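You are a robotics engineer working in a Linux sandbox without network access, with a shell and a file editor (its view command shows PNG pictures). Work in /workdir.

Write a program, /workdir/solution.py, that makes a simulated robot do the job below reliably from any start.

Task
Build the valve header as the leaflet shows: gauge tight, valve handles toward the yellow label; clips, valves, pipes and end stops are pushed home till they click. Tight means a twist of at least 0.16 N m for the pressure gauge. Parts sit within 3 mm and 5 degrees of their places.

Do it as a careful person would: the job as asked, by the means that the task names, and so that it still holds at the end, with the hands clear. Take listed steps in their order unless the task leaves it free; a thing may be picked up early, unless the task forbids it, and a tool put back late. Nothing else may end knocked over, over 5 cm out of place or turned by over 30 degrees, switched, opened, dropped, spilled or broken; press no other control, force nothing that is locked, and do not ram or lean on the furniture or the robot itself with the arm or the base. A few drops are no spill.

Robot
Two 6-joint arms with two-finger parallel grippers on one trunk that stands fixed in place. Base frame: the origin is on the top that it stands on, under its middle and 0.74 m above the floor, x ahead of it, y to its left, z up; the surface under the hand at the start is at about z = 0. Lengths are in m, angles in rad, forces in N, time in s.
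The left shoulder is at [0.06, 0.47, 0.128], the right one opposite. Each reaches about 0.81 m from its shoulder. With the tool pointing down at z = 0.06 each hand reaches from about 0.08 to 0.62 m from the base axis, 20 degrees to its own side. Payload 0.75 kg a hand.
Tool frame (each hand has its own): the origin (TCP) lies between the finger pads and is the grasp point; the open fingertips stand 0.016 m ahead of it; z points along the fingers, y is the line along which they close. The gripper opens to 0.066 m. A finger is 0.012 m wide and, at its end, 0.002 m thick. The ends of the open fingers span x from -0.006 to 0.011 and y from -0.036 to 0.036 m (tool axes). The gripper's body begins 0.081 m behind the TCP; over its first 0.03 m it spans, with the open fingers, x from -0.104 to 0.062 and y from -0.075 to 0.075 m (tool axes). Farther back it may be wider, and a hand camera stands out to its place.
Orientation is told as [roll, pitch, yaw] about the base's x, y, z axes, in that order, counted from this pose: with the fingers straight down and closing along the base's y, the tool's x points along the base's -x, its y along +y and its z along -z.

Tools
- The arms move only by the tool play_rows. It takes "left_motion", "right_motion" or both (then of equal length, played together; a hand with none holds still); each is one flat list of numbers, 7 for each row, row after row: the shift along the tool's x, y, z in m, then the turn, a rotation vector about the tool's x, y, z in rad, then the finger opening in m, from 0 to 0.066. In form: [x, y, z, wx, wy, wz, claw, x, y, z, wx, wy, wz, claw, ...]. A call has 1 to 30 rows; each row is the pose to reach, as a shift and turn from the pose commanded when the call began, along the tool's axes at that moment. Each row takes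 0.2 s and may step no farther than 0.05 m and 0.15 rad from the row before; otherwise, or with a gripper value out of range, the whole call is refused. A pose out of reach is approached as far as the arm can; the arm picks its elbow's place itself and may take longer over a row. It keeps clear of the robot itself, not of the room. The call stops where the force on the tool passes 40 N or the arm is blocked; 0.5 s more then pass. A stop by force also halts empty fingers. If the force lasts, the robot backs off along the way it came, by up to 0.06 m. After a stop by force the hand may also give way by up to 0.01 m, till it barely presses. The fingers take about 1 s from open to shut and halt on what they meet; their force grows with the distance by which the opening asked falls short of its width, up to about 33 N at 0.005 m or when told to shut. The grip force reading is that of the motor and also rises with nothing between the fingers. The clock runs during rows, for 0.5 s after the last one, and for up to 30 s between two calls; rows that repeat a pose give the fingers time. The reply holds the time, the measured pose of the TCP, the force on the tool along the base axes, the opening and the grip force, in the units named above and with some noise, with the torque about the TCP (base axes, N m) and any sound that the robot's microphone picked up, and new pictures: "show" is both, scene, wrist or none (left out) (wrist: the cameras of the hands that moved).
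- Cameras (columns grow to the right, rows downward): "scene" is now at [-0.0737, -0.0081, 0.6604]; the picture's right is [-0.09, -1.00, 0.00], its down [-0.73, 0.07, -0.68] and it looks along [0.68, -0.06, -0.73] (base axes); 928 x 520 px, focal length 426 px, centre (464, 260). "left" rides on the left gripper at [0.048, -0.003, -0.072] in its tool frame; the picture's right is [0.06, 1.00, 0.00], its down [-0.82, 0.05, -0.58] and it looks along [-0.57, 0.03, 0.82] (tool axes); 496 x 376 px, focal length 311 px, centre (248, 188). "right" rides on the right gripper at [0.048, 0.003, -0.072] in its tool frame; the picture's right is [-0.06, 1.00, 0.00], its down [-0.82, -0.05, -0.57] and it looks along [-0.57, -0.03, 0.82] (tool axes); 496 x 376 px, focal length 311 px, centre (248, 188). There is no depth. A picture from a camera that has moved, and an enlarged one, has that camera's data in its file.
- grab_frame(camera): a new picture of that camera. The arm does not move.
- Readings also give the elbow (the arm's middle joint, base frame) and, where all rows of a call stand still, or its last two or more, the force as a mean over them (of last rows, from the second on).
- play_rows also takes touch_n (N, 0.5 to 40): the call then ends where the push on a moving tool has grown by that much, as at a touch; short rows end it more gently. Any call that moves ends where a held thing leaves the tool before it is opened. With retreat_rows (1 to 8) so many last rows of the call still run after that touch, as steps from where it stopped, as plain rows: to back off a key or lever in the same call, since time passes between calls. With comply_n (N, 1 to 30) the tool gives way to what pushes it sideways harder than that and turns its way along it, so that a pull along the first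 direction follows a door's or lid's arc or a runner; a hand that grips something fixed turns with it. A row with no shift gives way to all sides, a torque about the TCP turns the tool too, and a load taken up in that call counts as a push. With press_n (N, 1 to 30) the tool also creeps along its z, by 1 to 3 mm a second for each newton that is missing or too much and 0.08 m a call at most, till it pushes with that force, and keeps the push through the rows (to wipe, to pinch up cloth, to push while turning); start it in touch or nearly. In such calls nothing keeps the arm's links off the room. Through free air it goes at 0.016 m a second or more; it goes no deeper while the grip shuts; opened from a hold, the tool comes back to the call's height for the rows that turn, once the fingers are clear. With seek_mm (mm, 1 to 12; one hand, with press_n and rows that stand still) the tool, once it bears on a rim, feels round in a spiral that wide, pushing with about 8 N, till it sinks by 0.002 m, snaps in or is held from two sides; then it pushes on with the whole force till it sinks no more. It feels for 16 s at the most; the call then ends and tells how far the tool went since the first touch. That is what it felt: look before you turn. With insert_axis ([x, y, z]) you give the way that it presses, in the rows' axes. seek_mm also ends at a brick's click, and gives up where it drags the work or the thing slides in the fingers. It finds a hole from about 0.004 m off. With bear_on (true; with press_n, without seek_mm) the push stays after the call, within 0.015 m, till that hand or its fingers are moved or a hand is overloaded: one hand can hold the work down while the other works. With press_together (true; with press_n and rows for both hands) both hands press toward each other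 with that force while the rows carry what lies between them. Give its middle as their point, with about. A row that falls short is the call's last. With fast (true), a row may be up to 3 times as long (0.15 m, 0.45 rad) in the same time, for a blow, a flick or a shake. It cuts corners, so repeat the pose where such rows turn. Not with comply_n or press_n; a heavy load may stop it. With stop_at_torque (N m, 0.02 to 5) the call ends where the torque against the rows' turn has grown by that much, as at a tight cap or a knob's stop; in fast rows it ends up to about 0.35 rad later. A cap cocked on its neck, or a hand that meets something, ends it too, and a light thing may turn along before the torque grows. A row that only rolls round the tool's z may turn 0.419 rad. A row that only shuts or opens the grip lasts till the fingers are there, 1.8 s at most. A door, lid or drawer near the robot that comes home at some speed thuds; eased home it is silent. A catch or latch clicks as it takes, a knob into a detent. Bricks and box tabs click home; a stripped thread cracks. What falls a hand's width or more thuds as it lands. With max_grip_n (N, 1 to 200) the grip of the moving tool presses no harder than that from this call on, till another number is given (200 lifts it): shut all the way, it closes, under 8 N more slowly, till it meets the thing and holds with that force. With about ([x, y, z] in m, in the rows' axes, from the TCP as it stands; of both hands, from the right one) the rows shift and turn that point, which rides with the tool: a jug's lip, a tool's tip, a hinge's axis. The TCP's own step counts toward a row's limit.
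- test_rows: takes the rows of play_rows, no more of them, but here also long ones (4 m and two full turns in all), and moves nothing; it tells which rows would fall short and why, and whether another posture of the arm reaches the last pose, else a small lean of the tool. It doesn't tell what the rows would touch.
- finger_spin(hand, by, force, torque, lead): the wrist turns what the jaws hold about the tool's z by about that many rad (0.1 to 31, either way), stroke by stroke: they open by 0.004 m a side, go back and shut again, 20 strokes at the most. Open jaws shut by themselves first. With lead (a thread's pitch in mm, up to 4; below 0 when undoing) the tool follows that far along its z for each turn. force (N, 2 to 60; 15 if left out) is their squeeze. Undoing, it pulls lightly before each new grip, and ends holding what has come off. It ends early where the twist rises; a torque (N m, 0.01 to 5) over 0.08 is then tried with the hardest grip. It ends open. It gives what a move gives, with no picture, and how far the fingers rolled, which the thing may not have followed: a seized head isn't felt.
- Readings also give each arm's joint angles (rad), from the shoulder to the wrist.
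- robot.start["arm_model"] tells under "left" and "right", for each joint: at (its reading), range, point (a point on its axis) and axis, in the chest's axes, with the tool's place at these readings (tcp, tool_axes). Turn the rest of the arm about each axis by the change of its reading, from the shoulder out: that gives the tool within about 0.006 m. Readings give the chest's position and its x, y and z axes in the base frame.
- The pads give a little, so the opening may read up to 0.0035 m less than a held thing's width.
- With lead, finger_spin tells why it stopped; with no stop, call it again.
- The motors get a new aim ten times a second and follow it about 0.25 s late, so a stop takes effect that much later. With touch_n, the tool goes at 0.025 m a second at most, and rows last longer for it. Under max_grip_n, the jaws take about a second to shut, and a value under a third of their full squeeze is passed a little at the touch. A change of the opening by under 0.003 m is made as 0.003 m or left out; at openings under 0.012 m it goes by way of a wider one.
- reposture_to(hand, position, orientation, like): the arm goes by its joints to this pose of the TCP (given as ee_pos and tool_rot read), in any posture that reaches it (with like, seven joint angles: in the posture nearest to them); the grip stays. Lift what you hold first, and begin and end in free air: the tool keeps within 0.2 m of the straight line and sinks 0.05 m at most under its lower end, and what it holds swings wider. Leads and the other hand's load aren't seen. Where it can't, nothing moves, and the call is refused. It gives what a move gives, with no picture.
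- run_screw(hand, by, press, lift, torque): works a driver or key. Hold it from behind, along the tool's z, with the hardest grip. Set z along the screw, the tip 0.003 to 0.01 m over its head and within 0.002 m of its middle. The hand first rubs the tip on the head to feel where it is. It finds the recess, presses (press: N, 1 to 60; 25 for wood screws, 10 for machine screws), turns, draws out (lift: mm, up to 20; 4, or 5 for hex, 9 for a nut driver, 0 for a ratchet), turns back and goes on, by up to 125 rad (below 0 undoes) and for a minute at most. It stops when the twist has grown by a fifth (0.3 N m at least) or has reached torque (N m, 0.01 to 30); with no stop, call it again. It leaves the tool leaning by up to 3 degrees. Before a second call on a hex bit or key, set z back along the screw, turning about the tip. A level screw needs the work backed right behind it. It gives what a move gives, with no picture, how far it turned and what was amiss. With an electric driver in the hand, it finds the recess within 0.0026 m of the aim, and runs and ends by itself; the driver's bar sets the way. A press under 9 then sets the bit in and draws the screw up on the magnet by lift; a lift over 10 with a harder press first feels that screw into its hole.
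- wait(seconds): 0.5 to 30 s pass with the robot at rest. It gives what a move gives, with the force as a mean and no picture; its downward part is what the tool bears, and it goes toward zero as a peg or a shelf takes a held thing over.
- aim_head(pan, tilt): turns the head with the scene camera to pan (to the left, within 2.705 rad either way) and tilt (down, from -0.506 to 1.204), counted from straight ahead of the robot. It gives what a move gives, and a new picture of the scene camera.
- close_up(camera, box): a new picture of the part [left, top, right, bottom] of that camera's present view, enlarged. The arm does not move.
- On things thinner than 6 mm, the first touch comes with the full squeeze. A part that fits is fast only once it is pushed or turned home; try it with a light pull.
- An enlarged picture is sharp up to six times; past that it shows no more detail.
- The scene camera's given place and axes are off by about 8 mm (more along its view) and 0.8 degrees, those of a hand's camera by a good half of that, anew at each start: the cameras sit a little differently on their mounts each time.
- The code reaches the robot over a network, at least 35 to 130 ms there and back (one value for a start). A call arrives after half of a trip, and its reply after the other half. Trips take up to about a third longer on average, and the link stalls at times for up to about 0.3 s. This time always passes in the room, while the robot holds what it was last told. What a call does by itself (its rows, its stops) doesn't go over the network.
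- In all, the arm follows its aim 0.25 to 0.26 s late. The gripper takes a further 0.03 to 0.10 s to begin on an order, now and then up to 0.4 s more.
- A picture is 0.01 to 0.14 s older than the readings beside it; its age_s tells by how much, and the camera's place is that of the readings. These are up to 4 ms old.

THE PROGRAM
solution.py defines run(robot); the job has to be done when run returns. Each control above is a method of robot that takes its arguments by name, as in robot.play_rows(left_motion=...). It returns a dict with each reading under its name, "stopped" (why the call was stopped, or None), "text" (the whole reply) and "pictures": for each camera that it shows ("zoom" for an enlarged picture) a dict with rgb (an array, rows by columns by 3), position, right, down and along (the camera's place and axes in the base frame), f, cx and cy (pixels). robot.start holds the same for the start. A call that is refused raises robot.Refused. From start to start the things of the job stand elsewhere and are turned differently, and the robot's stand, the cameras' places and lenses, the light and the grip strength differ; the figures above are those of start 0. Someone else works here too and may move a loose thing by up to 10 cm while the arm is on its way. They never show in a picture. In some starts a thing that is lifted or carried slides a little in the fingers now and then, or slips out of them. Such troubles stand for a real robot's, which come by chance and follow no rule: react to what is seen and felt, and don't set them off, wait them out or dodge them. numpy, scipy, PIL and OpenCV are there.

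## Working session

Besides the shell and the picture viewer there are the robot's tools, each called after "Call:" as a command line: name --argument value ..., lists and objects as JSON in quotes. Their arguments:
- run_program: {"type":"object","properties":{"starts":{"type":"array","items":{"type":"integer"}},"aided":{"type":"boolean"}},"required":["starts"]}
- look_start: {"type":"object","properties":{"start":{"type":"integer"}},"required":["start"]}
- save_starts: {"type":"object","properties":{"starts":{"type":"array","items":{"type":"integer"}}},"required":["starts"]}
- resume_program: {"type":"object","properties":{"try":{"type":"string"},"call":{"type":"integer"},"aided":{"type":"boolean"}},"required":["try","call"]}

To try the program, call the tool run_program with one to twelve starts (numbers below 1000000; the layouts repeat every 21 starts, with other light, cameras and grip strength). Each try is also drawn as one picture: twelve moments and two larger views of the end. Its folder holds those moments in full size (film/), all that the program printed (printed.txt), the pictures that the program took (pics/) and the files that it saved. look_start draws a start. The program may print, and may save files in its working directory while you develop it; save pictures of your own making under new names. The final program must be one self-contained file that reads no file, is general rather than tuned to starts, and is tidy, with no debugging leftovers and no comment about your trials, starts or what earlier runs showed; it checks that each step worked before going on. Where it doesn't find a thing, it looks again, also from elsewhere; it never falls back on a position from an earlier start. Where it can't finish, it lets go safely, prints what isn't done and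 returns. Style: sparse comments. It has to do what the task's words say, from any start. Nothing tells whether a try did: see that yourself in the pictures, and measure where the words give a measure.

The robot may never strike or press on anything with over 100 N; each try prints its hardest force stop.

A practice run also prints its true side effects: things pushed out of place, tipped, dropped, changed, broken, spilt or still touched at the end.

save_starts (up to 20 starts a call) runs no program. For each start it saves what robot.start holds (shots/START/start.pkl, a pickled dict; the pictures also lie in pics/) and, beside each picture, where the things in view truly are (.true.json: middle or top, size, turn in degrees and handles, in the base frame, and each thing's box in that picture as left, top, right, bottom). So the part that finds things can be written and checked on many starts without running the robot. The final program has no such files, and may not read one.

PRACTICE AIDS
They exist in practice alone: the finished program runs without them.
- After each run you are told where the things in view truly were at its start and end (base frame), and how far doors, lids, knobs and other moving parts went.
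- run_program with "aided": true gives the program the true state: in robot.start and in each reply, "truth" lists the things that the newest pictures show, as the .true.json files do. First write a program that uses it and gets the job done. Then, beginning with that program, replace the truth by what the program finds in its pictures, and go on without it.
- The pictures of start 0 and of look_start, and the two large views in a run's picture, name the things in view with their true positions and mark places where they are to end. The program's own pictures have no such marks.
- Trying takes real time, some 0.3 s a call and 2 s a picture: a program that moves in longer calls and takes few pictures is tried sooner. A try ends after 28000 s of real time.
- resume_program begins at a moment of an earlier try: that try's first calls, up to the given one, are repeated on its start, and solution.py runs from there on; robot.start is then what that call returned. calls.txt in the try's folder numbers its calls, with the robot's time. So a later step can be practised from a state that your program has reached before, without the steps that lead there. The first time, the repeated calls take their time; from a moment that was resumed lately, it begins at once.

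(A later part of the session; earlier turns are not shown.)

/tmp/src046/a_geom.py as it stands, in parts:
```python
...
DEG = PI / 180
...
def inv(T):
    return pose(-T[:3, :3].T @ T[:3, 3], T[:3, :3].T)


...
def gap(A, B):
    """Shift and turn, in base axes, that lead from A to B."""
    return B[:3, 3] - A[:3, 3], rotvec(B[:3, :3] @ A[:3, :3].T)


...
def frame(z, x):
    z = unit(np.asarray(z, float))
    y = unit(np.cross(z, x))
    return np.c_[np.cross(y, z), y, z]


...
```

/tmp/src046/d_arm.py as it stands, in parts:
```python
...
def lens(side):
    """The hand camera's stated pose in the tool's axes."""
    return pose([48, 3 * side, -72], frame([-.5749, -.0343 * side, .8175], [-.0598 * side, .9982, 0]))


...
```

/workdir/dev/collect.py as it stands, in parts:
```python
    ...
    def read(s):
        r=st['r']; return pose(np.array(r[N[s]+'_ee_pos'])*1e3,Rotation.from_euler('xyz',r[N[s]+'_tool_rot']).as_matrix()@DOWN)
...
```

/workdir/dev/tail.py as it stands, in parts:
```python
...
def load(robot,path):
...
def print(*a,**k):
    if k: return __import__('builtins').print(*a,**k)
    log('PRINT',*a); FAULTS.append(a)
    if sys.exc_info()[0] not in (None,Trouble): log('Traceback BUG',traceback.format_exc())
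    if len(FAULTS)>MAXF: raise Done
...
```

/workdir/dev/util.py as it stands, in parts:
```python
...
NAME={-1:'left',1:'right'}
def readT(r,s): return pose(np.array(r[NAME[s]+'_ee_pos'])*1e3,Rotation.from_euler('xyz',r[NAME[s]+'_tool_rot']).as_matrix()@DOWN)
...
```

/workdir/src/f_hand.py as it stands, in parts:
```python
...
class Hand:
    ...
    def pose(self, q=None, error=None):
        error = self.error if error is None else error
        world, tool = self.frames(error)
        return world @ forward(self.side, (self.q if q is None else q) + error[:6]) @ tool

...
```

```bash
cd /workdir && grep -n "def lens" -A8 src/d_arm.py; cat > /tmp/t.py <<'E'
exec(open('/workdir/dev/rep.py').read())
out=[]
for f in sorted(glob.glob('shots/*/start.pkl'),key=lambda f:int(f.split('/')[1])):
    r=pickle.load(open(f,'rb'))
    for s in (-1,1):
        p=r['pictures'][NAME[s]]; told=pose(np.array(p['position'])*1e3,frame(p['along'],p['right']))
        v,w=gap(lens(s),inv(readT(r,s))@told); out.append((int(f.split('/')[1]),s,*v,*w/DEG,p['f'],p['cx'],p['cy']))
o=np.array(out); print(o[:,2:].std(0),np.abs(o[:,2:]).max(0)); print(o[np.abs(o[:,2:5]).max(1)>1.5])
E
python3 /tmp/t.py; grep -h "lens" runs/05[37]*/log.txt runs/04[67]*/log.txt| cut -c1-60 | paste - - ; cat runs/057_start105/pics/000_left.json
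```

```text
69:def lens(side):
70-    """The hand camera's stated pose in the tool's axes."""
71-    return pose([48, 3 * side, -72], frame([-.5749, -.0343 * side, .8175], [-.0598 * side, .9982, 0]))
72-
73-
74-def finger_shape(opening, filled=True):
75-    s = []
76-    for a in (-1, 1):
77-        y = a * opening / 2
[0.59 0.53 0.4  0.07 0.07 0.06 0.   0.   0.  ] [  3.81   1.33   3.7    0.15   0.27   0.18 311.2  248.   188.  ]
[[  20.      1.     -1.54   -0.88    1.09   -0.08    0.1     0.    311.2   248.    188.  ]
 [  32.     -1.      1.23    0.27    2.13    0.02    0.09    0.02  311.2   248.    188.  ]
 [1005.      1.      3.81   -0.29    2.86   -0.1     0.09    0.08  311.2   248.    188.  ]
 [1020.     -1.      0.75   -0.29    1.55    0.01    0.03   -0.11  311.2   248.    188.  ]
 [1040.      1.     -1.66    0.07    0.23    0.      0.1     0.11  311.2   248.    188.  ]
 [1045.      1.     -1.66    0.39    0.12   -0.01    0.1    -0.    311.2   248.    188.  ]
 [1078.     -1.     -2.78   -0.28    3.7    -0.05    0.02   -0.01  311.2   248.    188.  ]]
[24] lens left [-3.4  0.5 -2.4][-0.6  0.3 -0. ] [ 1.1 -0.6  	[31] lens right [-5.2  2.3  5.8][0.3 0.  0.4] [-1.5 -0.5  0.
[22] lens left [ 0.6 -3.9 -3.7][-0.3 -0.  -0.1] [ 0.9  0.8 -	[29] lens right [-5.6 -4.5  2.2][0.1 0.  0. ] [-0.3  0.6 -0.
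[22] lens left [  0.7  -2.9 -13. ][-0.1 -0.   0.1] [-0.9 -0.	[29] lens right [-2.8  1.6 -2.1][-0.  -0.2  0.1] [-0.9  0.  
[22] lens left [ 3.5  0.2 -6.9][-0.1  0.1  0. ] [-1.1 -0.1 -	[29] lens right [-4.  -5.8 -1.9][0.1 0.2 0.2] [ 1.3  0.9 -0.
[22] lens left [-5.8 -1.9  0.3][ 0.1 -0.4 -0.2] [-0.1  0.2 -	[29] lens right [ 1.   6.7 -8.9][ 0.1 -0.  -0.1] [-1.  -0.1 
[22] lens left [-2.6  4.4 -0.5][ 0.  -0.2 -0.1] [ 0.7  0.6 -	[29] lens right [0.4 6.  2.6][ 0.1 -0.1  0.3] [-1.   0.1 -0.
[25] lens left [-1.1  2.6 -4.3][-0.1  0.   0.1] [-0.2  0.   	[32] lens right [-0.6 -1.  -4.7][-0.1  0.   0.2] [ 0.3  0.  
[22] lens left [ 4.5 -3.4 -4.1][-0.4 -0.2 -0.1] [-0.3  0.4 -	[29] lens right [10.1  1.5 -3.8][-0.   0.1  0.2] [ 0.5  0.4 
[24] lens left [ 4.3 -4.4  2.3][ 0.1 -0.1 -0.1] [-0.2 -0.8  	[31] lens right [0.1 2.6 0.4][-0.  -0.   0.3] [ 0.7 -1.   1.
[22] lens left [0.1 2.7 0.7][-0.4 -0.3  0.2] [-0.   0.6 -0.7	[29] lens right [-4.2  4.5  2.8][-0.  -0.2  0.2] [-0.2  0.6 
[24] lens left [ 2.3  0.6 -2.9][ 0.1  0.  -0. ] [ 0.1 -0.6  	[31] lens right [-2.3 -4.2 -1.7][ 0.1 -0.1  0.3] [ 0.6 -0.8 
[23] lens left [ 6.9  1.9 -9.3][ 0.3 -0.2 -0.2] [-0.  -0.2  	[30] lens right [-3.3  0.6  4.6][-0.2 -0.6  0.3] [ 0.4  0.1 
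[22] lens left [-2.3  0.9  2.2][ 0.2 -0.2 -0.1] [-0.4  0.2 -	[29] lens right [-1.1  2.2  0.2][-0.4 -0.1  0.1] [ 0.6  0.2 
[23] lens left [ 5.  -1.  -8.7][-0.1  0.2 -0. ] [-0.   0.6 -	[30] lens right [ 1.2  2.5 -0.6][0.4 0.  0. ] [-0.6  0.8 -0.
[22] lens left [-1.8 -1.4  3.6][ 0.5  0.1 -0.3] [-0.   0.2 -	[29] lens right [-2.  -0.7 -1.7][ 0.3 -0.2  0. ] [-0.8  0.4 
[35] lens left [ 3.8  1.1 -0.7][-0.3 -0.1 -0.4] [ 1.   0.4 -	[42] lens right [-0.8 -0.7 -5.3][0.3 0.1 0.2] [ 0.1 -0.2  0.
[22] lens left [-1.3  0.9 -0.3][-0.2 -0.1 -0.3] [-0.3 -0.1  	[29] lens right [-4.1 -5.3  0.8][ 0.3 -0.3 -0.3] [ 0.6  0.2 
[26] lens left [-7.8 -0.5  9.1][-0.3  0.2 -0.1] [ 0.6  0.6 -	[33] lens right [-8.3  0.1 -0.1][ 0.2 -0.   0.2] [-0.2 -0.8 
[23] lens left [-0.5  0.6 -3.8][-0.4 -0.  -0. ] [-0.6  0.   	[30] lens right [-1.7 -4.3 -2. ][ 0.2 -0.1  0.1] [ 0.7  0.2 
[24] lens left [-2.5  3.2 -1.2][ 0.5 -0.2 -0.3] [ 0.6 -0.1 -	[31] lens right [ 5.5  1.5 -9.5][ 0.  -0.5  0.2] [-1.7  0.2 
[22] lens left [-1.6  2.6  3.7][-0.3 -0.1 -0.2] [-0.8 -0.5  	[29] lens right [0.6 1.  2.4][ 0.1  0.  -0.1] [ 1.1  0.2 -0.
[22] lens left [ 3.1 -1.8 -1. ][-0.3 -0.1  0. ] [ 0.7  0.5 -	[29] lens right [-0.7  2.5  7.4][-0.1  0.3 -0.1] [ 0.9  0.4 
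[24] lens left [-4.3  0.5  4.4][ 0.2 -0.2 -0. ] [-1.9 -0.5  	[31] lens right [ 3.4 -4.9 -2.5][-0.2 -0.2  0.3] [ 0.1  0.7 
[24] lens left [-4.3  1.1  0.8][ 0.3 -0.2 -0.5] [ 0.2 -0.2  	[31] lens right [-1.1  1.  -4.2][0.  0.3 0.1] [ 1.1  0.3 -0.
[23] lens left [-0.1  1.2 -4.9][-0.2 -0.2 -0.1] [ 0.3 -0.8  	[30] lens right [-3.6  0.1 -3.1][ 0.2 -0.3 -0.1] [ 1.  -0.2 
[24] lens left [-7.6 -0.2  0.7][-0.3  0.1 -0.3] [ 0.7  0.2  	[31] lens right [ 4.9  1.9 -2.8][ 0.3 -0.  -0. ] [-0.4  0.4 
[22] lens left [-1.1 -1.7 -3.1][-0.  -0.1 -0.1] [ 0.9  0.6 -	[29] lens right [ 6.8  2.1 -3.1][-0.   0.   0.2] [-0.4 -0.2 
[29] lens left [-1.1  2.6 -4.3][-0.1  0.1  0.1] [-0.1  0.1 -	[36] lens right [-0.6 -1.  -4.7][-0.1  0.   0.1] [ 0.4  0.1 
[23] lens left [-2.7  1.6 -5.8][-0.3  0.2  0. ] [ 0.2  0.3 -	[30] lens right [-1.8  2.7  3.4][ 0.3 -0.2 -0.1] [-0.5 -0.3 
[22] lens left [-2.5 -2.2 -1.9][-0.   0.1 -0.4] [ 1.7  0.5  	[29] lens right [ 2.6 -4.  -7.7][ 0.1  0.1 -0.1] [ 0.4 -0.1 
[22] lens left [-3.2 -4.4  4.8][ 0.4 -0.1 -0.2] [-1.   0.4 -	[29] lens right [-4.1 -3.5  0.8][ 0.1  0.1 -0.2] [-0.7 -0.2 
{"position": [0.3211, 0.2012, 0.2958], "right": [-0.0572, 0.9983, 0.0153], "down": [0.8254, 0.0387, 0.5632], "along": [0.5615, 0.0449, -0.8262], "f": 311.2, "cx": 248.0, "cy": 188.0, "age_s": 0.034}
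```

Call:
save_starts --starts '[105,106]'

```text
shots/105: start.pkl, pics/000_scene.true.json, pics/000_right.true.json, pics/000_left.true.json
shots/106: start.pkl, pics/000_scene.true.json, pics/000_right.true.json, pics/000_left.true.json
```

```bash
cd /workdir && python3 /tmp/t.py; grep -n "lens(" src/*.py; sed -n 40,121p src/d_arm.py
```

```text
[0.62 0.53 0.47 0.07 0.07 0.06 0.   0.   0.  ] [  3.81   1.33   4.55   0.15   0.27   0.18 311.2  248.   188.  ]
[[  20.      1.     -1.54   -0.88    1.09   -0.08    0.1     0.    311.2   248.    188.  ]
 [  32.     -1.      1.23    0.27    2.13    0.02    0.09    0.02  311.2   248.    188.  ]
 [ 105.     -1.     -3.63    0.31    4.55    0.09    0.02   -0.1   311.2   248.    188.  ]
 [1005.      1.      3.81   -0.29    2.86   -0.1     0.09    0.08  311.2   248.    188.  ]
 [1020.     -1.      0.75   -0.29    1.55    0.01    0.03   -0.11  311.2   248.    188.  ]
 [1040.      1.     -1.66    0.07    0.23    0.      0.1     0.11  311.2   248.    188.  ]
 [1045.      1.     -1.66    0.39    0.12   -0.01    0.1    -0.    311.2   248.    188.  ]
 [1078.     -1.     -2.78   -0.28    3.7    -0.05    0.02   -0.01  311.2   248.    188.  ]]
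src/d_arm.py:69:def lens(side):
src/f_hand.py:30:        self.lens, self.gain = lens(side), 1.
src/f_hand.py:294:        self.q = inverse(self.side, view.told @ inv(lens(self.side)))[0]
src/h_eyes.py:200:            view.T = lens(hand.side)
src/h_eyes.py:206:        hand.lens, hand.wide = inv(T) @ lens(hand.side), views[0]
    T = np.zeros(C.shape[:-2] + (4, 4))
    T[..., :3, :3], T[..., :3, 3], T[..., 3, 3] = C @ FLANGE, wrist + C[..., 0] * TOOL, 1
    return T, wrist, elbow


def forward(side, q):
    return links(side, q)[0]


def inverse(side, T):
    """Joint angles for tool poses, and by how much the stretched arm falls short."""
    C = T[..., :3, :3] @ FLANGE.T
    w = T[..., :3, 3] - C[..., 0] * TOOL - shoulder(side)
    a, r = np.arctan2(w[..., 1], w[..., 0]), np.hypot(w[..., 0], w[..., 1])
    d, upper = np.hypot(r, w[..., 2]), norm(UPPER)
    up = np.arctan2(w[..., 2], r) + np.arccos(np.clip((upper ** 2 + d ** 2 - FORE ** 2) / (2 * upper * d), -1, 1))
    rise = np.arctan2(w[..., 2] - upper * np.sin(up), r - upper * np.cos(up))
    q1 = PI / 2 - up - np.arctan2(UPPER[0], UPPER[2])
    M = np.swapaxes(spin(2, a) @ spin(1, -rise), -1, -2) @ C
    q = np.stack([side * a, q1, PI / 2 - q1 - rise, side * np.arctan2(M[..., 1, 0], -M[..., 2, 0]),
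                  np.arccos(np.clip(M[..., 0, 0], -1, 1)), side * np.arctan2(M[..., 0, 1], M[..., 0, 2])], -1)
    return q, np.maximum(d - upper - FORE, 0)


def jacobian(side, q):
    T = forward(side, q + 1e-5 * np.eye(7, 6, -1))
    return np.array([np.r_[gap(T[0], t)] for t in T[1:]]).T * 1e5


def lens(side):
    """The hand camera's stated pose in the tool's axes."""
    return pose([48, 3 * side, -72], frame([-.5749, -.0343 * side, .8175], [-.0598 * side, .9982, 0]))


def finger_shape(opening, filled=True):
    s = []
    for a in (-1, 1):
        y = a * opening / 2
        s += [box((-1.9, 7.8), (y, y + 1.37 * a), (12, 15), BLACK),
              slab([-1.9, y, 15], [-21.2, y + 5.4 * a, -38.5], X, 6, (0, -1.2 * a), BLACK),
              slab([7.8, y + 1.37 * a, 15], [16.4, y + 21.2 * a, -28.5], -X, 6, (0, -1.2 * a), BLACK)]
        if filled:
            for b in (6, 14, 24, 36, 50, 66):
                span = (y + a * (.1 * b + 1), y + a * min(1 + .45 * b, 25))
                s.append(box((max(-1 - .36 * b, -25), 7 + .25 * b), span, (15 - b, 7 - 1.15 * b), BLACK))
    return Shape(s)


GRIPPER = Shape([box(20, 75, (-101, -81), BLACK), box((-40, 25), 22, (-135, -101), BLACK), box((44, 60), 8, (-88, -73), BLACK),
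                 box((-115, -40), 21, (-130, -90), BLACK), box(25, 30, (-210, -135), BLACK)])


def hand_balls():
    """Balls that fill the hand: place in the tool's axes, share of the opening along y, radius."""
    out = []
    for s, b in itertools.product((-1, 1), (1, 5, 10, 16, 23, 31, 41, 53, 67, 82)):
        inner, outer = .08 * b, min(1.6 + .45 * b, 26)
        r = (outer - inner) / 2
        for x in np.linspace(max(-2 - .36 * b, -27) + .8 * r, min(8 + .25 * b, 27) - .8 * r, 3):
            out.append((x, s * (inner + r), 15.5 - b, s / 2, r))
    out += [(x, y, -91, 0, 15) for x in (-11, 11) for y in np.linspace(-66, 66, 7)]
    out += [(x, 0, z, 0, r) for x, z, r in ((52, -79, 13), (36, -88, 11), (5, -116, 28), (-25, -116, 28), (-60, -112, 24),
                                            (-93, -108, 30), (0, -148, 34), (0, -175, 36), (0, -200, 44))]
    return np.array(out)


HAND = hand_balls()
RADII = np.r_[HAND[:, 4], [46, 40, 36, 36, 36, 40, 52], [34, 25, 25, 25, 40]]
WARY = np.r_[np.clip((15 - HAND[:, 2]) / 16, 0, 8), [10] * 12]


def hand_points(T, opening):
    P = HAND[:, :3] + np.multiply.outer(opening, np.outer(HAND[:, 3], Y))
    return P @ np.swapaxes(T[..., :3, :3], -1, -2) + T[..., None, :3, 3]


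def arm_points(side, q, opening):
    T, wrist, elbow = links(side, q)
    fore = [wrist + (elbow - wrist) * s for s in np.linspace(1 / 7, 1, 7)]
    along = (spin(2, side * q[..., 0]) @ spin(1, q[..., 1]))[..., 2]
    upper = [shoulder(side) + along * s for s in (90, 135, 180, 225, 280)]
    return np.concatenate([hand_points(T, opening), np.stack(fore + upper, -2)], -2)
```

```bash
cd /workdir; wc -l src/*.py; cat mk.sh; cat src/f_hand.py
```

```text
   233 src/a_geom.py
   153 src/b_parts.py
   268 src/c_vision.py
   121 src/d_arm.py
   205 src/e_bench.py
   304 src/f_hand.py
   355 src/g_plan.py
   264 src/h_eyes.py
   502 src/i_job.py
  2405 total
#!/bin/bash
cd /workdir; cat src/*.py "$@" > solution.py
python3 dev/names.py


# ---------------------------------------------------------------- one arm

SAG = np.array([0, 45, 23, 90, 60, 0]) * 1e-3
PLAY = np.array([5, 7, 7, 2.5, 2.6, 8]) * 1e-3
RUB = np.array([0, .26, .25, 0, 0, 0])
STIFFNESS = np.array([150, 195, 215, 50, 70, 15]) * 1e3
HEAVY = 3.
WRIST_DRAG, WRIST_LAG, TIGHT = .16, .04, .42
MIDDLE = np.array([425., 0, 14])


class Trouble(Exception):
    """A step went wrong and has to be looked at anew."""


def park_pose(side):
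    return pose([350, -540 * side, 270], DOWN)


class Hand:
    """One arm. Joint angles are as read, poses are true ones, by what the hand camera has shown."""

    def __init__(self, robot, side):
        self.robot, self.side = robot, side
        self.name = 'left' if side == LEFT else 'right'
        self.take(robot.start)
        self.aim, self.opening = self.read, OPEN
        self.lens, self.gain = lens(side), 1.
        self.trim = np.zeros((2, 6))
        self.held, self.grip, self.span, self.firm, self.load = None, None, 0., False, 0.
        self.heard, self.astray, self.strength = '', False, 558.
        # joint offsets, the bench's shift and turn, and what is left at the tool
        self.error = np.zeros(16)
        self.doubt = np.diag(np.r_[[2 * DEG] * 6, 8, 8, 5, .5 * DEG, [1] * 3, [.35 * DEG] * 3] ** 2)
        self.seen_at = self.q

    def take(self, reply):
        get = lambda key: np.array(reply[f'{self.name}_{key}'], float)
        self.read = pose(get('ee_pos') * 1e3, Rotation.from_euler('xyz', get('tool_rot')).as_matrix() @ DOWN)
        self.q = inverse(self.side, self.read)[0]
        self.width, self.force, self.torque = float(get('width')) * 1e3, get('force'), get('torque')
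        self.reply = reply

    def frames(self, error):
        return shifted(turn(error[9] * Z, MIDDLE), error[6:9]), pose(error[10:13], rot(error[13:]))

    def pose(self, q=None, error=None):
        error = self.error if error is None else error
        world, tool = self.frames(error)
        return world @ forward(self.side, (self.q if q is None else q) + error[:6]) @ tool

    def solve(self, T):
        """Joint angles for tool poses, and the room that is left to the limits (below 0 is out of reach)."""
        world, tool = self.frames(self.error)
        q, short = inverse(self.side, inv(world) @ T @ inv(tool))
        q = q - self.error[:6]
        q[..., 3::2] = (q[..., 3::2] + PI) % (2 * PI) - PI
        return q, np.minimum(q - LOW, HIGH - q).min(-1) - short / 100

    def points(self, q, opening):
        return apply(self.frames(self.error)[0], arm_points(self.side, q + self.error[:6], opening))

    def shape(self, T=None):
        T = self.pose() if T is None else T
        _, wrist, elbow = links(self.side, self.q + self.error[:6])
        arm = [rod(32, -20, norm(b - a), BLACK, a, unit(b - a)) for a, b in ((wrist, elbow), (elbow, shoulder(self.side)))]
        return (finger_shape(self.width) + GRIPPER).at(T) + Shape(arm)

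    def strain(self, q):
        """The mean lever with which the arm and a heavy load weigh on the shoulder."""
        T, wrist, _ = links(self.side, q + self.error[:6])
        return (stretch(self.side, T[..., :3, 3]) + 2 * stretch(self.side, wrist)) / 3

    def slope(self, q):
        T = self.pose(q)
        return np.array([np.r_[gap(T, self.pose(q, self.error + e))] for e in 1e-5 * np.eye(16)]).T * 1e5

    def leeway(self):
        """How far the tool may be from where it is thought to be, after the way since the last look."""
        fade = np.exp(-norm(self.q - self.seen_at) / 1.5)
        self.seen_at = self.q
        self.error[10:] *= fade
        keep = np.r_[np.ones(10), np.full(6, fade)]
        self.doubt = self.doubt * np.outer(keep, keep) + np.diag((1 - keep ** 2) * np.r_[np.zeros(10), [1] * 3, [.35 * DEG] * 3] ** 2)
        H = self.slope(self.q)
        return np.linalg.cholesky(H @ self.doubt @ H.T + np.diag([.5] * 3 + [.2 * DEG] * 3) ** 2)

    def correct(self, T, cov):
        for _ in range(2):
            H = self.slope(self.q)
            K = self.doubt @ H.T @ np.linalg.inv(H @ self.doubt @ H.T + cov)
            if _ == 0:
                before = self.error
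            self.error = before + K @ (np.r_[gap(self.pose(), T)] + H @ (self.error - before))
        self.doubt = self.doubt - K @ H @ self.doubt

    def command(self, q, way, force):
        """What to ask of the soft joints so that they come to q, going this way and exerting this force."""
        T = forward(self.side, q[:, None] + 1e-4 * np.eye(7, 6, -1))
        tip, body = T[..., :3, 3], T[..., 2, 3] - 100 * T[..., 2, 2]
        lever = (body[:, :1] - body[:, 1:]) * 10
        torque = np.einsum('nji,ni->nj', (tip[:, 1:] - tip[:, :1]) * 1e4, np.broadcast_to(force + self.load * Z, (len(q), 3)))
        trim = self.trim.mean(0) + way * (self.trim[1] - self.trim[0]) / 2
        twist = torque / STIFFNESS - SAG * lever
        return q + twist + way * (PLAY + RUB * np.abs(twist)) + trim

    def send(self, aims, opening=None, **options):
        """Plays commanded poses; tells why the robot stopped, if it did."""
        self.opening = self.opening if opening is None else float(np.clip(opening, 0, OPEN))
        rows, last = [], self.aim
        for T in aims:
            v, w = gap(last, T)
            n = int(max(norm(v) / 48, norm(w) / .145)) + 1
            rows += [blend(last, T, i / n) for i in range(1, n)] + [T]
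            last = T
        for i in range(0, len(rows), 30):
            steps = [inv(self.aim) @ T for T in rows[i:i + 30]]
            motion = [float(v) for D in steps for v in (*D[:3, 3] / 1e3, *rotvec(D), self.opening / 1e3)]
            reply = self.robot.play_rows(**{self.name + '_motion': motion}, **options)
            self.take(reply)
            self.heard += str(reply.get('heard', ''))
            self.aim = rows[i:i + 30][-1]
            why = reply['stopped'] or next((key for key in reply if 'out of reach' in key), None)
            if why:
                if 'left the tool' in why:
                    self.lose()
                self.aim, self.astray = self.pushing(0), True
                return why

    def follow(self, path, opening=None, learn=True, **options):
        """Goes along joint angles and leaves the joints at rest in the middle of their friction."""
        path = np.array(path)
        steps = np.diff(np.vstack([self.q, path]), axis=0)
        way = np.zeros_like(steps)
        for i, step in enumerate(steps):
            way[i] = np.where(np.abs(step) > 2e-4, np.sign(step), way[i - 1])
        moved = np.abs(path - self.q).max(0) > 4e-4
        way *= moved
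        self.trim *= np.exp(-np.abs(steps).sum(0).max() / 2)
        rows = np.vstack([path, path[-1], path[-1]]), np.vstack([way, way[-1], 0 * way[-1]])
        why = self.send(forward(self.side, self.command(*rows, np.zeros(3))), opening, **options)
        if why:
            raise Trouble(why)
        if learn:
            miss = np.clip(path[-1] - self.q, -.012, .012) * moved
            self.trim += miss * np.where(way[-1] == np.array([[-1], [1]]), .6, .3)

    def straight(self, T, step):
        """Joint angles along the straight line to a pose, or None."""
        start = self.pose()
        v, w = gap(start, T)
        n = int(max(norm(v) / step, norm(w) * 250 / step)) + 1
        q, room = self.solve(np.array([blend(start, T, i / n) for i in range(n + 1)]))
        if room.min() > min(room[0], 0) - .05 and np.abs(np.diff(q, axis=0)).max() < 1:
            return q[1:]

    def can_slide(self, T):
        return self.straight(T, 10) is not None

    def slide(self, T, step, **options):
        path = self.straight(T, step)
        if path is None:
            raise Trouble('out of reach')
        self.follow(path, **options)

    def reach(self, T, step, within=1.5):
        """Slides to a pose, and once more if the joints came to rest beside it; tells how far off they are."""
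        for _ in range(2):
            self.slide(T, step)
            off = norm((T - self.pose())[:3, 3])
            if off < within:
                break
        return off

    def pushing(self, force):
        """The command with which the arm, where it stands, pushes straight down with a force."""
        lever = jacobian(self.side, self.q)[2]
        way = -np.sign(lever * force) * (np.abs(lever) > 30)
        return forward(self.side, self.command(self.q[None], way, -force * Z)[0])

    def bear(self, force):
        return self.send([self.pushing(force)] * 2)

    def tap(self, T, top, soft):
        """Goes up to a height, over a pose and slowly down; the last soft mm so as to push nothing aside."""
        here = self.pose()
        up = [shifted(here, (top - here[2, 3]) * s * Z) for s in (.5, 1)]
        down = [shifted(T, z * Z) for z in np.linspace(top - T[2, 3], soft, int((top - T[2, 3] - soft) / 1.5) + 2)]
        path = self.solve(np.array(up + down[:1] + down))[0]
        lever = jacobian(self.side, path[-1])[2]
        give = lever / STIFFNESS / (lever @ (lever / STIFFNESS))
        self.follow(np.vstack([path, path[-1] - np.outer(np.arange(1.5, soft + 1, 1.5), give)]), learn=False)

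    def wriggle(self, T, about):
        """Turns the tool to and fro about an upright line while it sways a little along y."""
        poses = [turn(3 * DEG * np.sin(3 * a) * Z, about) @ shifted(T, np.sin(a) * Y) for a in np.linspace(0, 2 * PI, 13)[1:]]
        self.follow(self.solve(np.array(poses))[0], learn=False)

    def twist(self, by):
        """Rolls the tool clockwise till it meets a firm twist; tells by how much the twist has grown."""
        felt = lambda: -self.torque @ self.read[:3, 2]
        self.send([self.aim @ turn(.1 * Z)])
        left = by - .1
        while left > .01:
            step = min(left, .03 if felt() > WRIST_DRAG + .1 else .6)
            self.send([self.aim @ turn(step * s * Z) for s in np.linspace(0, 1, int(step / .11) + 2)[1:]], stop_at_torque=.45)
            left -= step
            if felt() > WRIST_DRAG + TIGHT:
                break
        return felt() - WRIST_DRAG

    def roll(self, by):
        self.send([self.aim @ turn(by * s * Z) for s in (.5, 1)])

    def regrip(self, by):
        self.bear(0)
        self.jaws(OPEN)
        self.roll(by)
        self.jaws(0)

    def wind(self):
        """Screws what the jaws hold in by half turns; returns the turn of each stroke and whether it is tight."""
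        strokes, tight = [], False
        while not tight and len(strokes) < 10:
            if strokes:
                self.regrip(-PI)
            self.bear(2 if strokes else 6)
            start = self.q[5]
            tight = self.twist(PI) > TIGHT
            strokes.append(abs(self.q[5] - start))
        self.bear(0)
        return strokes, tight

    def unwind(self, strokes):
        self.roll(-strokes[-1])
        for _ in strokes[1:]:
            self.regrip(PI)
            self.roll(-PI - WRIST_LAG / 4)

    def raised(self, q, by):
        """Joint angles with the tool higher by so much, and nearer to the shoulder if need be."""
        T = self.pose(q)
        for inward in (0, .3, .7, 1.2):
            up, room = self.solve(shifted(T, by * (Z + inward * unit((shoulder(self.side) - T[:3, 3]) * [1, 1, 0]))))
            if room > 0 and np.abs(up - q).max() < 1.2 and up[2] > (BENT if self.load > HEAVY else min(q[2] - .05, .8)):
                return up
        return q - np.array([0, by / 500, 0, 0, 0, 0])

    def rise(self, by):
        self.follow(np.linspace(self.q, self.raised(self.q, by), int(by / 5) + 2)[1:])

    def lift(self, height):
        """Goes up by so much; tells whether it got there."""
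        T = shifted(self.pose(), height * Z)
        for _ in range(2):
            try:
                self.slide(T, 8) if self.can_slide(T) else self.rise(T[2, 3] - self.pose()[2, 3])
            except Trouble:
                return False
            if self.pose()[2, 3] > T[2, 3] - 5:
                return True

    def jaws(self, opening, **options):
        why = self.send([self.aim] * 2, opening, **options)
        if why:
            raise Trouble(why)

    def parked(self):
        return norm((self.pose() - park_pose(self.side))[:3, 3]) < 60

    def lose(self):
        if self.held is not None:
            self.held.T = self.held.last = None
        self.held, self.load = None, 0.

    def rest_at(self, q):
        """Goes to joint angles that lie in free air, which also makes sure of the commanded pose."""
        self.trim[:] = 0
        q = self.command(q[None], 0, 0)[0]
        self.aim, self.astray = forward(self.side, q), False
        turns = Rotation.from_matrix(self.aim[:3, :3] @ DOWN).as_euler('xyz')
        self.take(self.robot.reposture_to(hand=self.name, position=list(self.aim[:3, 3] / 1e3), orientation=list(turns),
                                          like=list(np.insert(q, 2, 0))))

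    def view(self, around=None, radius=0):
        """A picture by the hand camera, enlarged on a ball if one is given."""
        if around is None:
            picture = self.robot.grab_frame(camera=self.name)['pictures'][self.name]
        else:
            picture = enlarge(self.robot, self.name, self.pose() @ self.lens, self.wide, around, radius, 3)
        view = View(picture, self.gain)
        self.q = inverse(self.side, view.told @ inv(lens(self.side)))[0]
        view.T = self.pose() @ self.lens
        return view


def enlarge(robot, camera, T, wide, around, radius, most):
    L = apply(inv(T), around)
    centre = wide.centre + wide.f * L[:2] / L[2]
    half = wide.size / 2 * np.clip(2 * radius * wide.f / L[2] / wide.size[1], 1 / most, 1)
    centre = np.clip(centre, half, wide.size - half)
    return robot.close_up(camera=camera, box=[int(round(v)) for v in np.r_[centre - half, centre + half]])['pictures']['zoom']
```

```bash
cd /workdir; cat src/h_eyes.py
```

```text
# ---------------------------------------------------------------- looking

# how far a held part may have slid (mm), swung and rolled (degrees), and by how much better it then has to fit
SWAYS = [(2, .1, 0, 1), (2.5, 6, 0, 1.08), (5, 14, 0, 1.17), (8, 25, 0, 1.25)] + [(3, 4, a, 1.25) for a in (-10, 10, -22, 22)]


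class Eyes:
    """Keeps the bench and the hands' true poses up to date from pictures."""

    def __init__(self, robot, bench, hands):
        self.robot, self.bench, self.hands = robot, bench, hands
        self.gain, self.fix = 1., np.eye(4)

    def arms(self):
        return join([hand.shape() for hand in self.hands])

    def scene(self, around, radius):
        view = View(enlarge(self.robot, 'scene', self.wide.T, self.wide, around, radius, 6), self.gain)
        view.T = self.fix @ view.told
        return view

    def tiles(self, x=450., y=230.):
        return [self.scene(np.array([x, side * y, 20]), 165) for side in (1, -1)]

    def find_bench(self):
        """Finds the mount and what stands about, and by them how the scene camera sits."""
        bench, mount = self.bench, Part('mount', MOUNT, (0, 0, 16), (Z,))
        mount.stuffs = [WHITE]
        for pan, tilt in ((0, .85), (0, .8), (.08, .9), (-.08, .85)):
            picture = self.robot.aim_head(pan=pan, tilt=tilt)['pictures']['scene']
            self.wide, self.fix = View(picture), np.eye(4)
            self.gain = white_balance(self.scene(MIDDLE, 120).raw)
            self.wide, tiles = View(picture, self.gain), self.tiles()
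            guesses = [pose(MIDDLE + [x, y, 0]) for x in (-40, 0, 40) for y in range(-160, 161, 40)]
            for _, T in Search(self.wide, Bench(), mount).candidates():
                guesses.append(pose([T[0, 3], T[1, 3], BOARD_TOP], frame(Z, T[:3, 0] * np.sign(T[0, 0]))))
            fit = max((Fit([self.wide], BOARD + MOUNT, T, leeway(10, 1.5), tries=300) for T in guesses), key=lambda f: f.score)
            fit = Fit(tiles, BOARD + MOUNT, fit.T, leeway(3, .3))
            if fit.score > .25:
                break
        else:
            raise Trouble('the mount is not to be seen')
        bench.board = bench.mount = pose([*fit.T[:2, 3], BOARD_TOP], frame(Z, fit.T[:3, 0]))
        self.fix = bench.board @ inv(fit.T)
        for view in tiles + [self.wide]:
            view.T = self.fix @ view.told
        stands = [Fit([self.wide], LEAFLET, pose([x, y, 0]), leeway([12, 12, .5], [.1, .1, 3]), tries=200)
                  for x in (165, 195) for y in range(-120, 181, 25)]
        bench.clutter = [LEAFLET.at(max(stands, key=lambda f: f.score).T)]
        score, T = Search(self.wide, bench, Part('tray', TRAY, (0, 0, 13), (Z,))).find()
        if score > .25:
            bench.clutter.append(TRAY.at(T))
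        for colour, x in HOLDER_X.items():
            bench[colour + ' pipe'].T = bench.board @ pose([x, 235, 0])
        self.survey(tiles)

    def spot(self, view, part, hidden, T, enough):
        """Looks for a part in a hand's view, first where it is thought to be; None if it is not there."""
        known = part.centre(T)
        search = Search(view, self.bench, part, hidden, known)

        def likeliest(poses):
            found = [(score, search.explained(A), A) for score, A in (search.polish(A, 3) for A in poses)]
            return max(found, key=lambda f: f[0] + f[1] / 20 - .3 * (norm(part.centre(f[2]) - known) > 35))

        score, edges, T = likeliest(search.variants(T))
        better, A = search.find() if score < enough else (0, None)
        if A is not None:
            better, more, A = likeliest(search.variants(A)) if part.kind == 'header' else (better, search.explained(A), A)
            if better > score + .12 * (unlike(part, A, T) > 1) and more > edges:
                score, T = better, A
        return T if score > .25 or edges > 9 else None

    def ends(self, view, part, T, hidden):
        """The pose T as the twin nearest to the known one; a valve's ends are told by its collars and handle."""
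        twins = [np.eye(4), LOOKALIKE[part.kind]] if part.kind in LOOKALIKE else part.twins
        if part.T is None:
            part.lead = 0.
        else:
            T = max(T @ np.array(twins), key=lambda A: np.trace(A[:3, :3].T @ part.T[:3, :3]))
        if part.kind != 'valve':
            return T
        others = self.bench.shape(part).near(part.centre(T), 90) + hidden
        S = leeway([1, 1, .3], [1.5, 1.5, 2])
        fits = [Fit([view], part.shape, T @ A, S, others, part.middle, tries=150) for A in twins]
        lead = part.lead + fits[0].score - fits[1].score
        part.lead = abs(lead)
        return fits[lead < 0].T

    def note(self, part, T, eye):
        raised = part.foot(T) > RAISED or part.kind == 'pipe' and abs(T[2, 2]) > .9
        part.T = T if raised else self.bench.settled(part, T, part.centre(T) - eye)

    def survey(self, tiles=None):
        """Looks for all loose parts with the scene camera."""
        tiles, hidden = tiles or self.tiles(), self.arms()
        loose = [p for p in self.bench.parts if not p.home and all(hand.held is not p for hand in self.hands)]
        for part in loose:
            if part.T is not None and part.foot(part.T) < RAISED:
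                view = min(tiles, key=lambda v: norm(v.project(part.centre()) - v.size / 2))
                search = Search(view, self.bench, part, hidden)
                if search.visible(part.T) > .5 and search.polish(part.T)[0] < FOUND:
                    part.forget()
        for part in loose:
            if part.T is None:
                part.hints = [part.last] * (part.last is not None) + self.scan(tiles, part, hidden)
                self.inspect(part, part.hints)
        lost = [part for part in loose if part.T is None]
        corners = lost and self.tiles(290., 370.)
        for part in lost:
            hints = self.scan(corners, part, hidden)
            self.inspect(part, hints)
            part.hints += hints[:1]

    def scan(self, views, part, hidden):
        found = [f for view in views for f in Search(view, self.bench, part, hidden).candidates() if f[0] > .2]
        return [T for _, T in sorted(found, key=lambda f: -f[0])[:3]]

    def inspect(self, part, poses, hand=None):
        """Close looks at where a part may be, from the head or from a hand."""
        look, hidden = (hand.view, self.carried(hand)) if hand else (self.scene, self.arms())
        found = [(FOUND, None, None)]
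        for T in poses:
            view = look(part.centre(T), part.radius + 25)
            search = Search(view, self.bench, part, hidden, part.centre(T))
            score, T = surest([search.polish(T, 3), search.find()])
            if score > SURE or score > FOUND and all(norm(part.centre(T) - p) > 25 for p in part.missed):
                found.append((score, T, view))
            if score > SURE:
                break
        _, T, view = surest(found)
        if T is not None:
            self.note(part, self.ends(view, part, T, hidden), view.eye)

    def seated(self, part):
        """Whether the head sees a part sit straight where it was put; if not, it is taken as it lies, or as lost."""
        spot, arms = part.centre(), self.arms()
        view = self.scene(spot, part.radius + 30)
        around = self.bench.shape(part).near(spot, part.radius + 60)
        sight = Fit([view], around, np.eye(4), leeway(1.5, .1), arms + part.shape.at(part.T), spot, tries=250)
        view.T = inv(sight.T) @ view.T
        S = leeway([.4, 1.5, 2], [1, .5, .1]) if part.kind == 'header' else leeway([1, 1, 3], [7, 7, 5])
        fit = Fit([view], part.shape, part.T, S, arms + around, part.middle, tries=500)
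        if fit.score < .22:
            return part.forget()
        if fit.T[2, 2] < np.cos((1.5 if part.kind == 'header' else 10) * DEG) or fit.T[2, 3] > part.T[2, 3] + 7:
            part.T = fit.T
            return False
        if part.kind == 'header':
            part.T = shifted(part.T, np.clip(fit.T[1, 3] - part.T[1, 3], -2.5, 2.5) * Y)
        return True

    def leans(self):
        """Sees how the fitted valves, with all that is on them, lean in their play."""
        spot, arms = apply(self.bench['header'].T, [0, SPIGOT_Y['white'], 70]), self.arms()
        view = self.scene(spot, 85)
        around = self.bench.shape().near(spot, 110)
        sight = Fit([view], around.only(around.stuff != WOOD), np.eye(4), leeway([1.5, 1.5, 4], .6, view.T), arms, spot, tries=250)
        view.T = inv(sight.T) @ view.T
        for colour in COLOURS:
            stack = [p for p in self.bench.parts if p.home and p.colour == colour]
            fit = Fit([view], join([p.shape.at(p.T) for p in stack]), np.eye(4), leeway(.25, [1.5, 1.5, .1]),
                      arms + self.bench.shape(*stack).near(spot, 110), self.bench[colour + ' valve'].T[:3, 3], tries=250)
            for part in stack if fit.score > .25 else ():
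                part.T = fit.T @ part.T

    def facing(self, hand, valve):
        """Sees from a hand which way a fitted valve faces."""
        self.locate(hand)
        view, hidden = hand.view(valve.centre(), valve.radius), self.carried(hand) + self.bench.shape(valve).near(valve.centre(), 90)
        T = Fit([view], valve.shape, valve.T, leeway(1.2, [1, 1, .1]), hidden, tries=200).T
        valve.T = pose(valve.T[:3, 3], frame(Z, self.handle(view, valve, T, hidden)[:3, 0]))

    def carried(self, hand):
        shape = finger_shape(hand.width).at(hand.pose())
        return shape + (hand.held and hand.held.shape.at(hand.pose() @ inv(hand.grip)))

    def locate(self, hand, view=None, without=None):
        """Corrects the hand's pose by what its camera shows of the bench."""
        view = view or hand.view()
        T, S = hand.pose(), hand.leeway()
        view.T = T @ hand.lens
        world = self.bench.shape(hand.held, without).near(T[:3, 3], 450)
        rough = np.abs(S[:3]).max() > 4
        fits = [Fit([view], world, np.eye(4), S, self.carried(hand), T[:3, 3], tries=1200 if rough else 400) for _ in range(1 + 2 * rough)]
        fit = max(fits, key=lambda f: f.score)
        if fit.score > .2 and fit.count > 40:
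            hand.correct(inv(fit.T) @ T, 4 * fit.cov + np.diag([.3] * 3 + [.1 * DEG] * 3) ** 2)
            view.T = hand.pose() @ hand.lens
        return view

    def calibrate(self, hand, shots):
        """From pictures with joint angles and openings: how the camera sits on the hand, then the arm's errors."""
        hand.gain = white_balance(np.concatenate([picture['rgb'] for picture, _, _ in shots]))
        views = [View(picture, hand.gain) for picture, _, _ in shots]
        fingers = [finger_shape(width, False) for _, _, width in shots]
        for view in views:
            view.T = lens(hand.side)
        shifts = [Fit([view], shape, np.eye(4), leeway(5, .2)).T[:3, 3] for view, shape in zip(views, fingers)]
        T, S = pose(np.median(shifts, 0)), leeway(1.5, .3)
        for view, shape in zip(views, fingers):
            fit = Fit([view], shape, T, S, search=False)
            T, S = fit.T, np.linalg.cholesky(2 * fit.cov)
        hand.lens, hand.wide = inv(T) @ lens(hand.side), views[0]
        now = hand.q, hand.width
        for view, (_, hand.q, hand.width) in zip(views, shots):
            self.locate(hand, view)
        hand.q, hand.width = now

    def refit_grip(self, hand, views, sways=SWAYS):
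        """Finds how the held part sits in the fingers; that it has turned there is believed only where it shows well."""
        part, T = hand.held, hand.pose()
        others = hand.shape() + self.bench.shape(part).near(T[:3, 3], 120)
        pad, fits = apply(hand.grip, PAD), []
        rolls = hand.width < {'header': 20, 'valve': 27}.get(part.kind, 0)
        for shift, spin, roll, toll in sways:
            if roll and (not rolls or surest(fits)[1].score > .35):
                break
            S = leeway([shift, .6, shift], [4 if roll else 1.5, spin, 4 if roll else 1.5], T)
            fit = Fit(views, part.shape, T @ inv(hand.grip) @ turn(roll * DEG * Z, pad), S, others, pad)
            fits.append(((fit.explained + 12) / toll ** (3 if part.kind == 'clip' and hand.width > 40 else 1), fit))
            if fit.score > .5:
                break
        _, fit = surest(fits)
        if fit.score > .15:
            hand.grip = inv(fit.T) @ T
        return fit

    def handle(self, view, valve, T, hidden):
        """The valve's pose T, turned about its axis to where the handle shows."""
        shape, others = handle_shape(COLOURS[valve.colour]), hidden + valve.shape.only(valve.shape.c[:, 0] < 5).at(T)
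        fits = [Fit([view], shape, T @ turn(a * DEG * Z), leeway(.2, [.1, .1, 2], T), others, 31 * Z, False) for a in range(-15, 16, 3)]
        turns = np.array([gap(T, fit.T)[1] @ T[:3, 2] for fit in fits])
        merit = np.array([fit.score for fit in fits]) - .4 * turns ** 2
        return T @ turn(turns[merit.argmax()] * (merit.max() > .08) * Z)

    def check_grip(self, hand):
        part = hand.held
        return self.refit_grip(hand, [hand.view(part.centre(hand.pose() @ inv(hand.grip)), part.radius + 8)]).score

    def held_pose(self, hand, spot, reach):
        """The held part's pose against what lies within reach of a spot, seen from the hand and from the head."""
        part = hand.held
        target = self.bench.shape(part).near(spot, reach + 30)
        target = target.only(target.stuff != WOOD)
        near, far = hand.view(spot + 6 * Z, max(reach, 45)), self.scene(spot + 15 * Z, reach + 20)
        aim = Fit([near], target, np.eye(4), leeway(1.2, .3), self.carried(hand), spot, tries=250)
        off, cov = (aim.T, 2 * aim.cov) if aim.score > .2 else (np.eye(4), aim.S @ aim.S.T)
        arms = hand.other.shape() + hand.shape(inv(off) @ hand.pose())
        sight = Fit([far], target, np.eye(4), leeway(1.5, .1), arms + part.shape.at(hand.pose() @ inv(hand.grip)), spot, tries=250)
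        far.T = off @ inv(sight.T) @ far.T
        self.refit_grip(hand, [near] + [far] * (sight.score > .2))
        grip = self.refit_grip(hand, [near], [(1, .1, 0, 1)])
        if part.kind == 'valve':
            hand.grip = inv(self.handle(near, part, hand.pose() @ inv(hand.grip), grip.others)) @ hand.pose()
        T = hand.pose() @ inv(hand.grip)
        if sight.score > .2:
            cov = cov + moved_cov(grip.cov, spot - grip.about) * 2 + np.diag([.3] * 3 + [.3 * DEG] * 3) ** 2
            fit = Fit([far], part.shape, T, np.linalg.cholesky(cov), (arms + target).at(off), apply(inv(T), spot), tries=250)
            if fit.score > .2:
                T = fit.T
        return inv(off) @ T, grip.score
```

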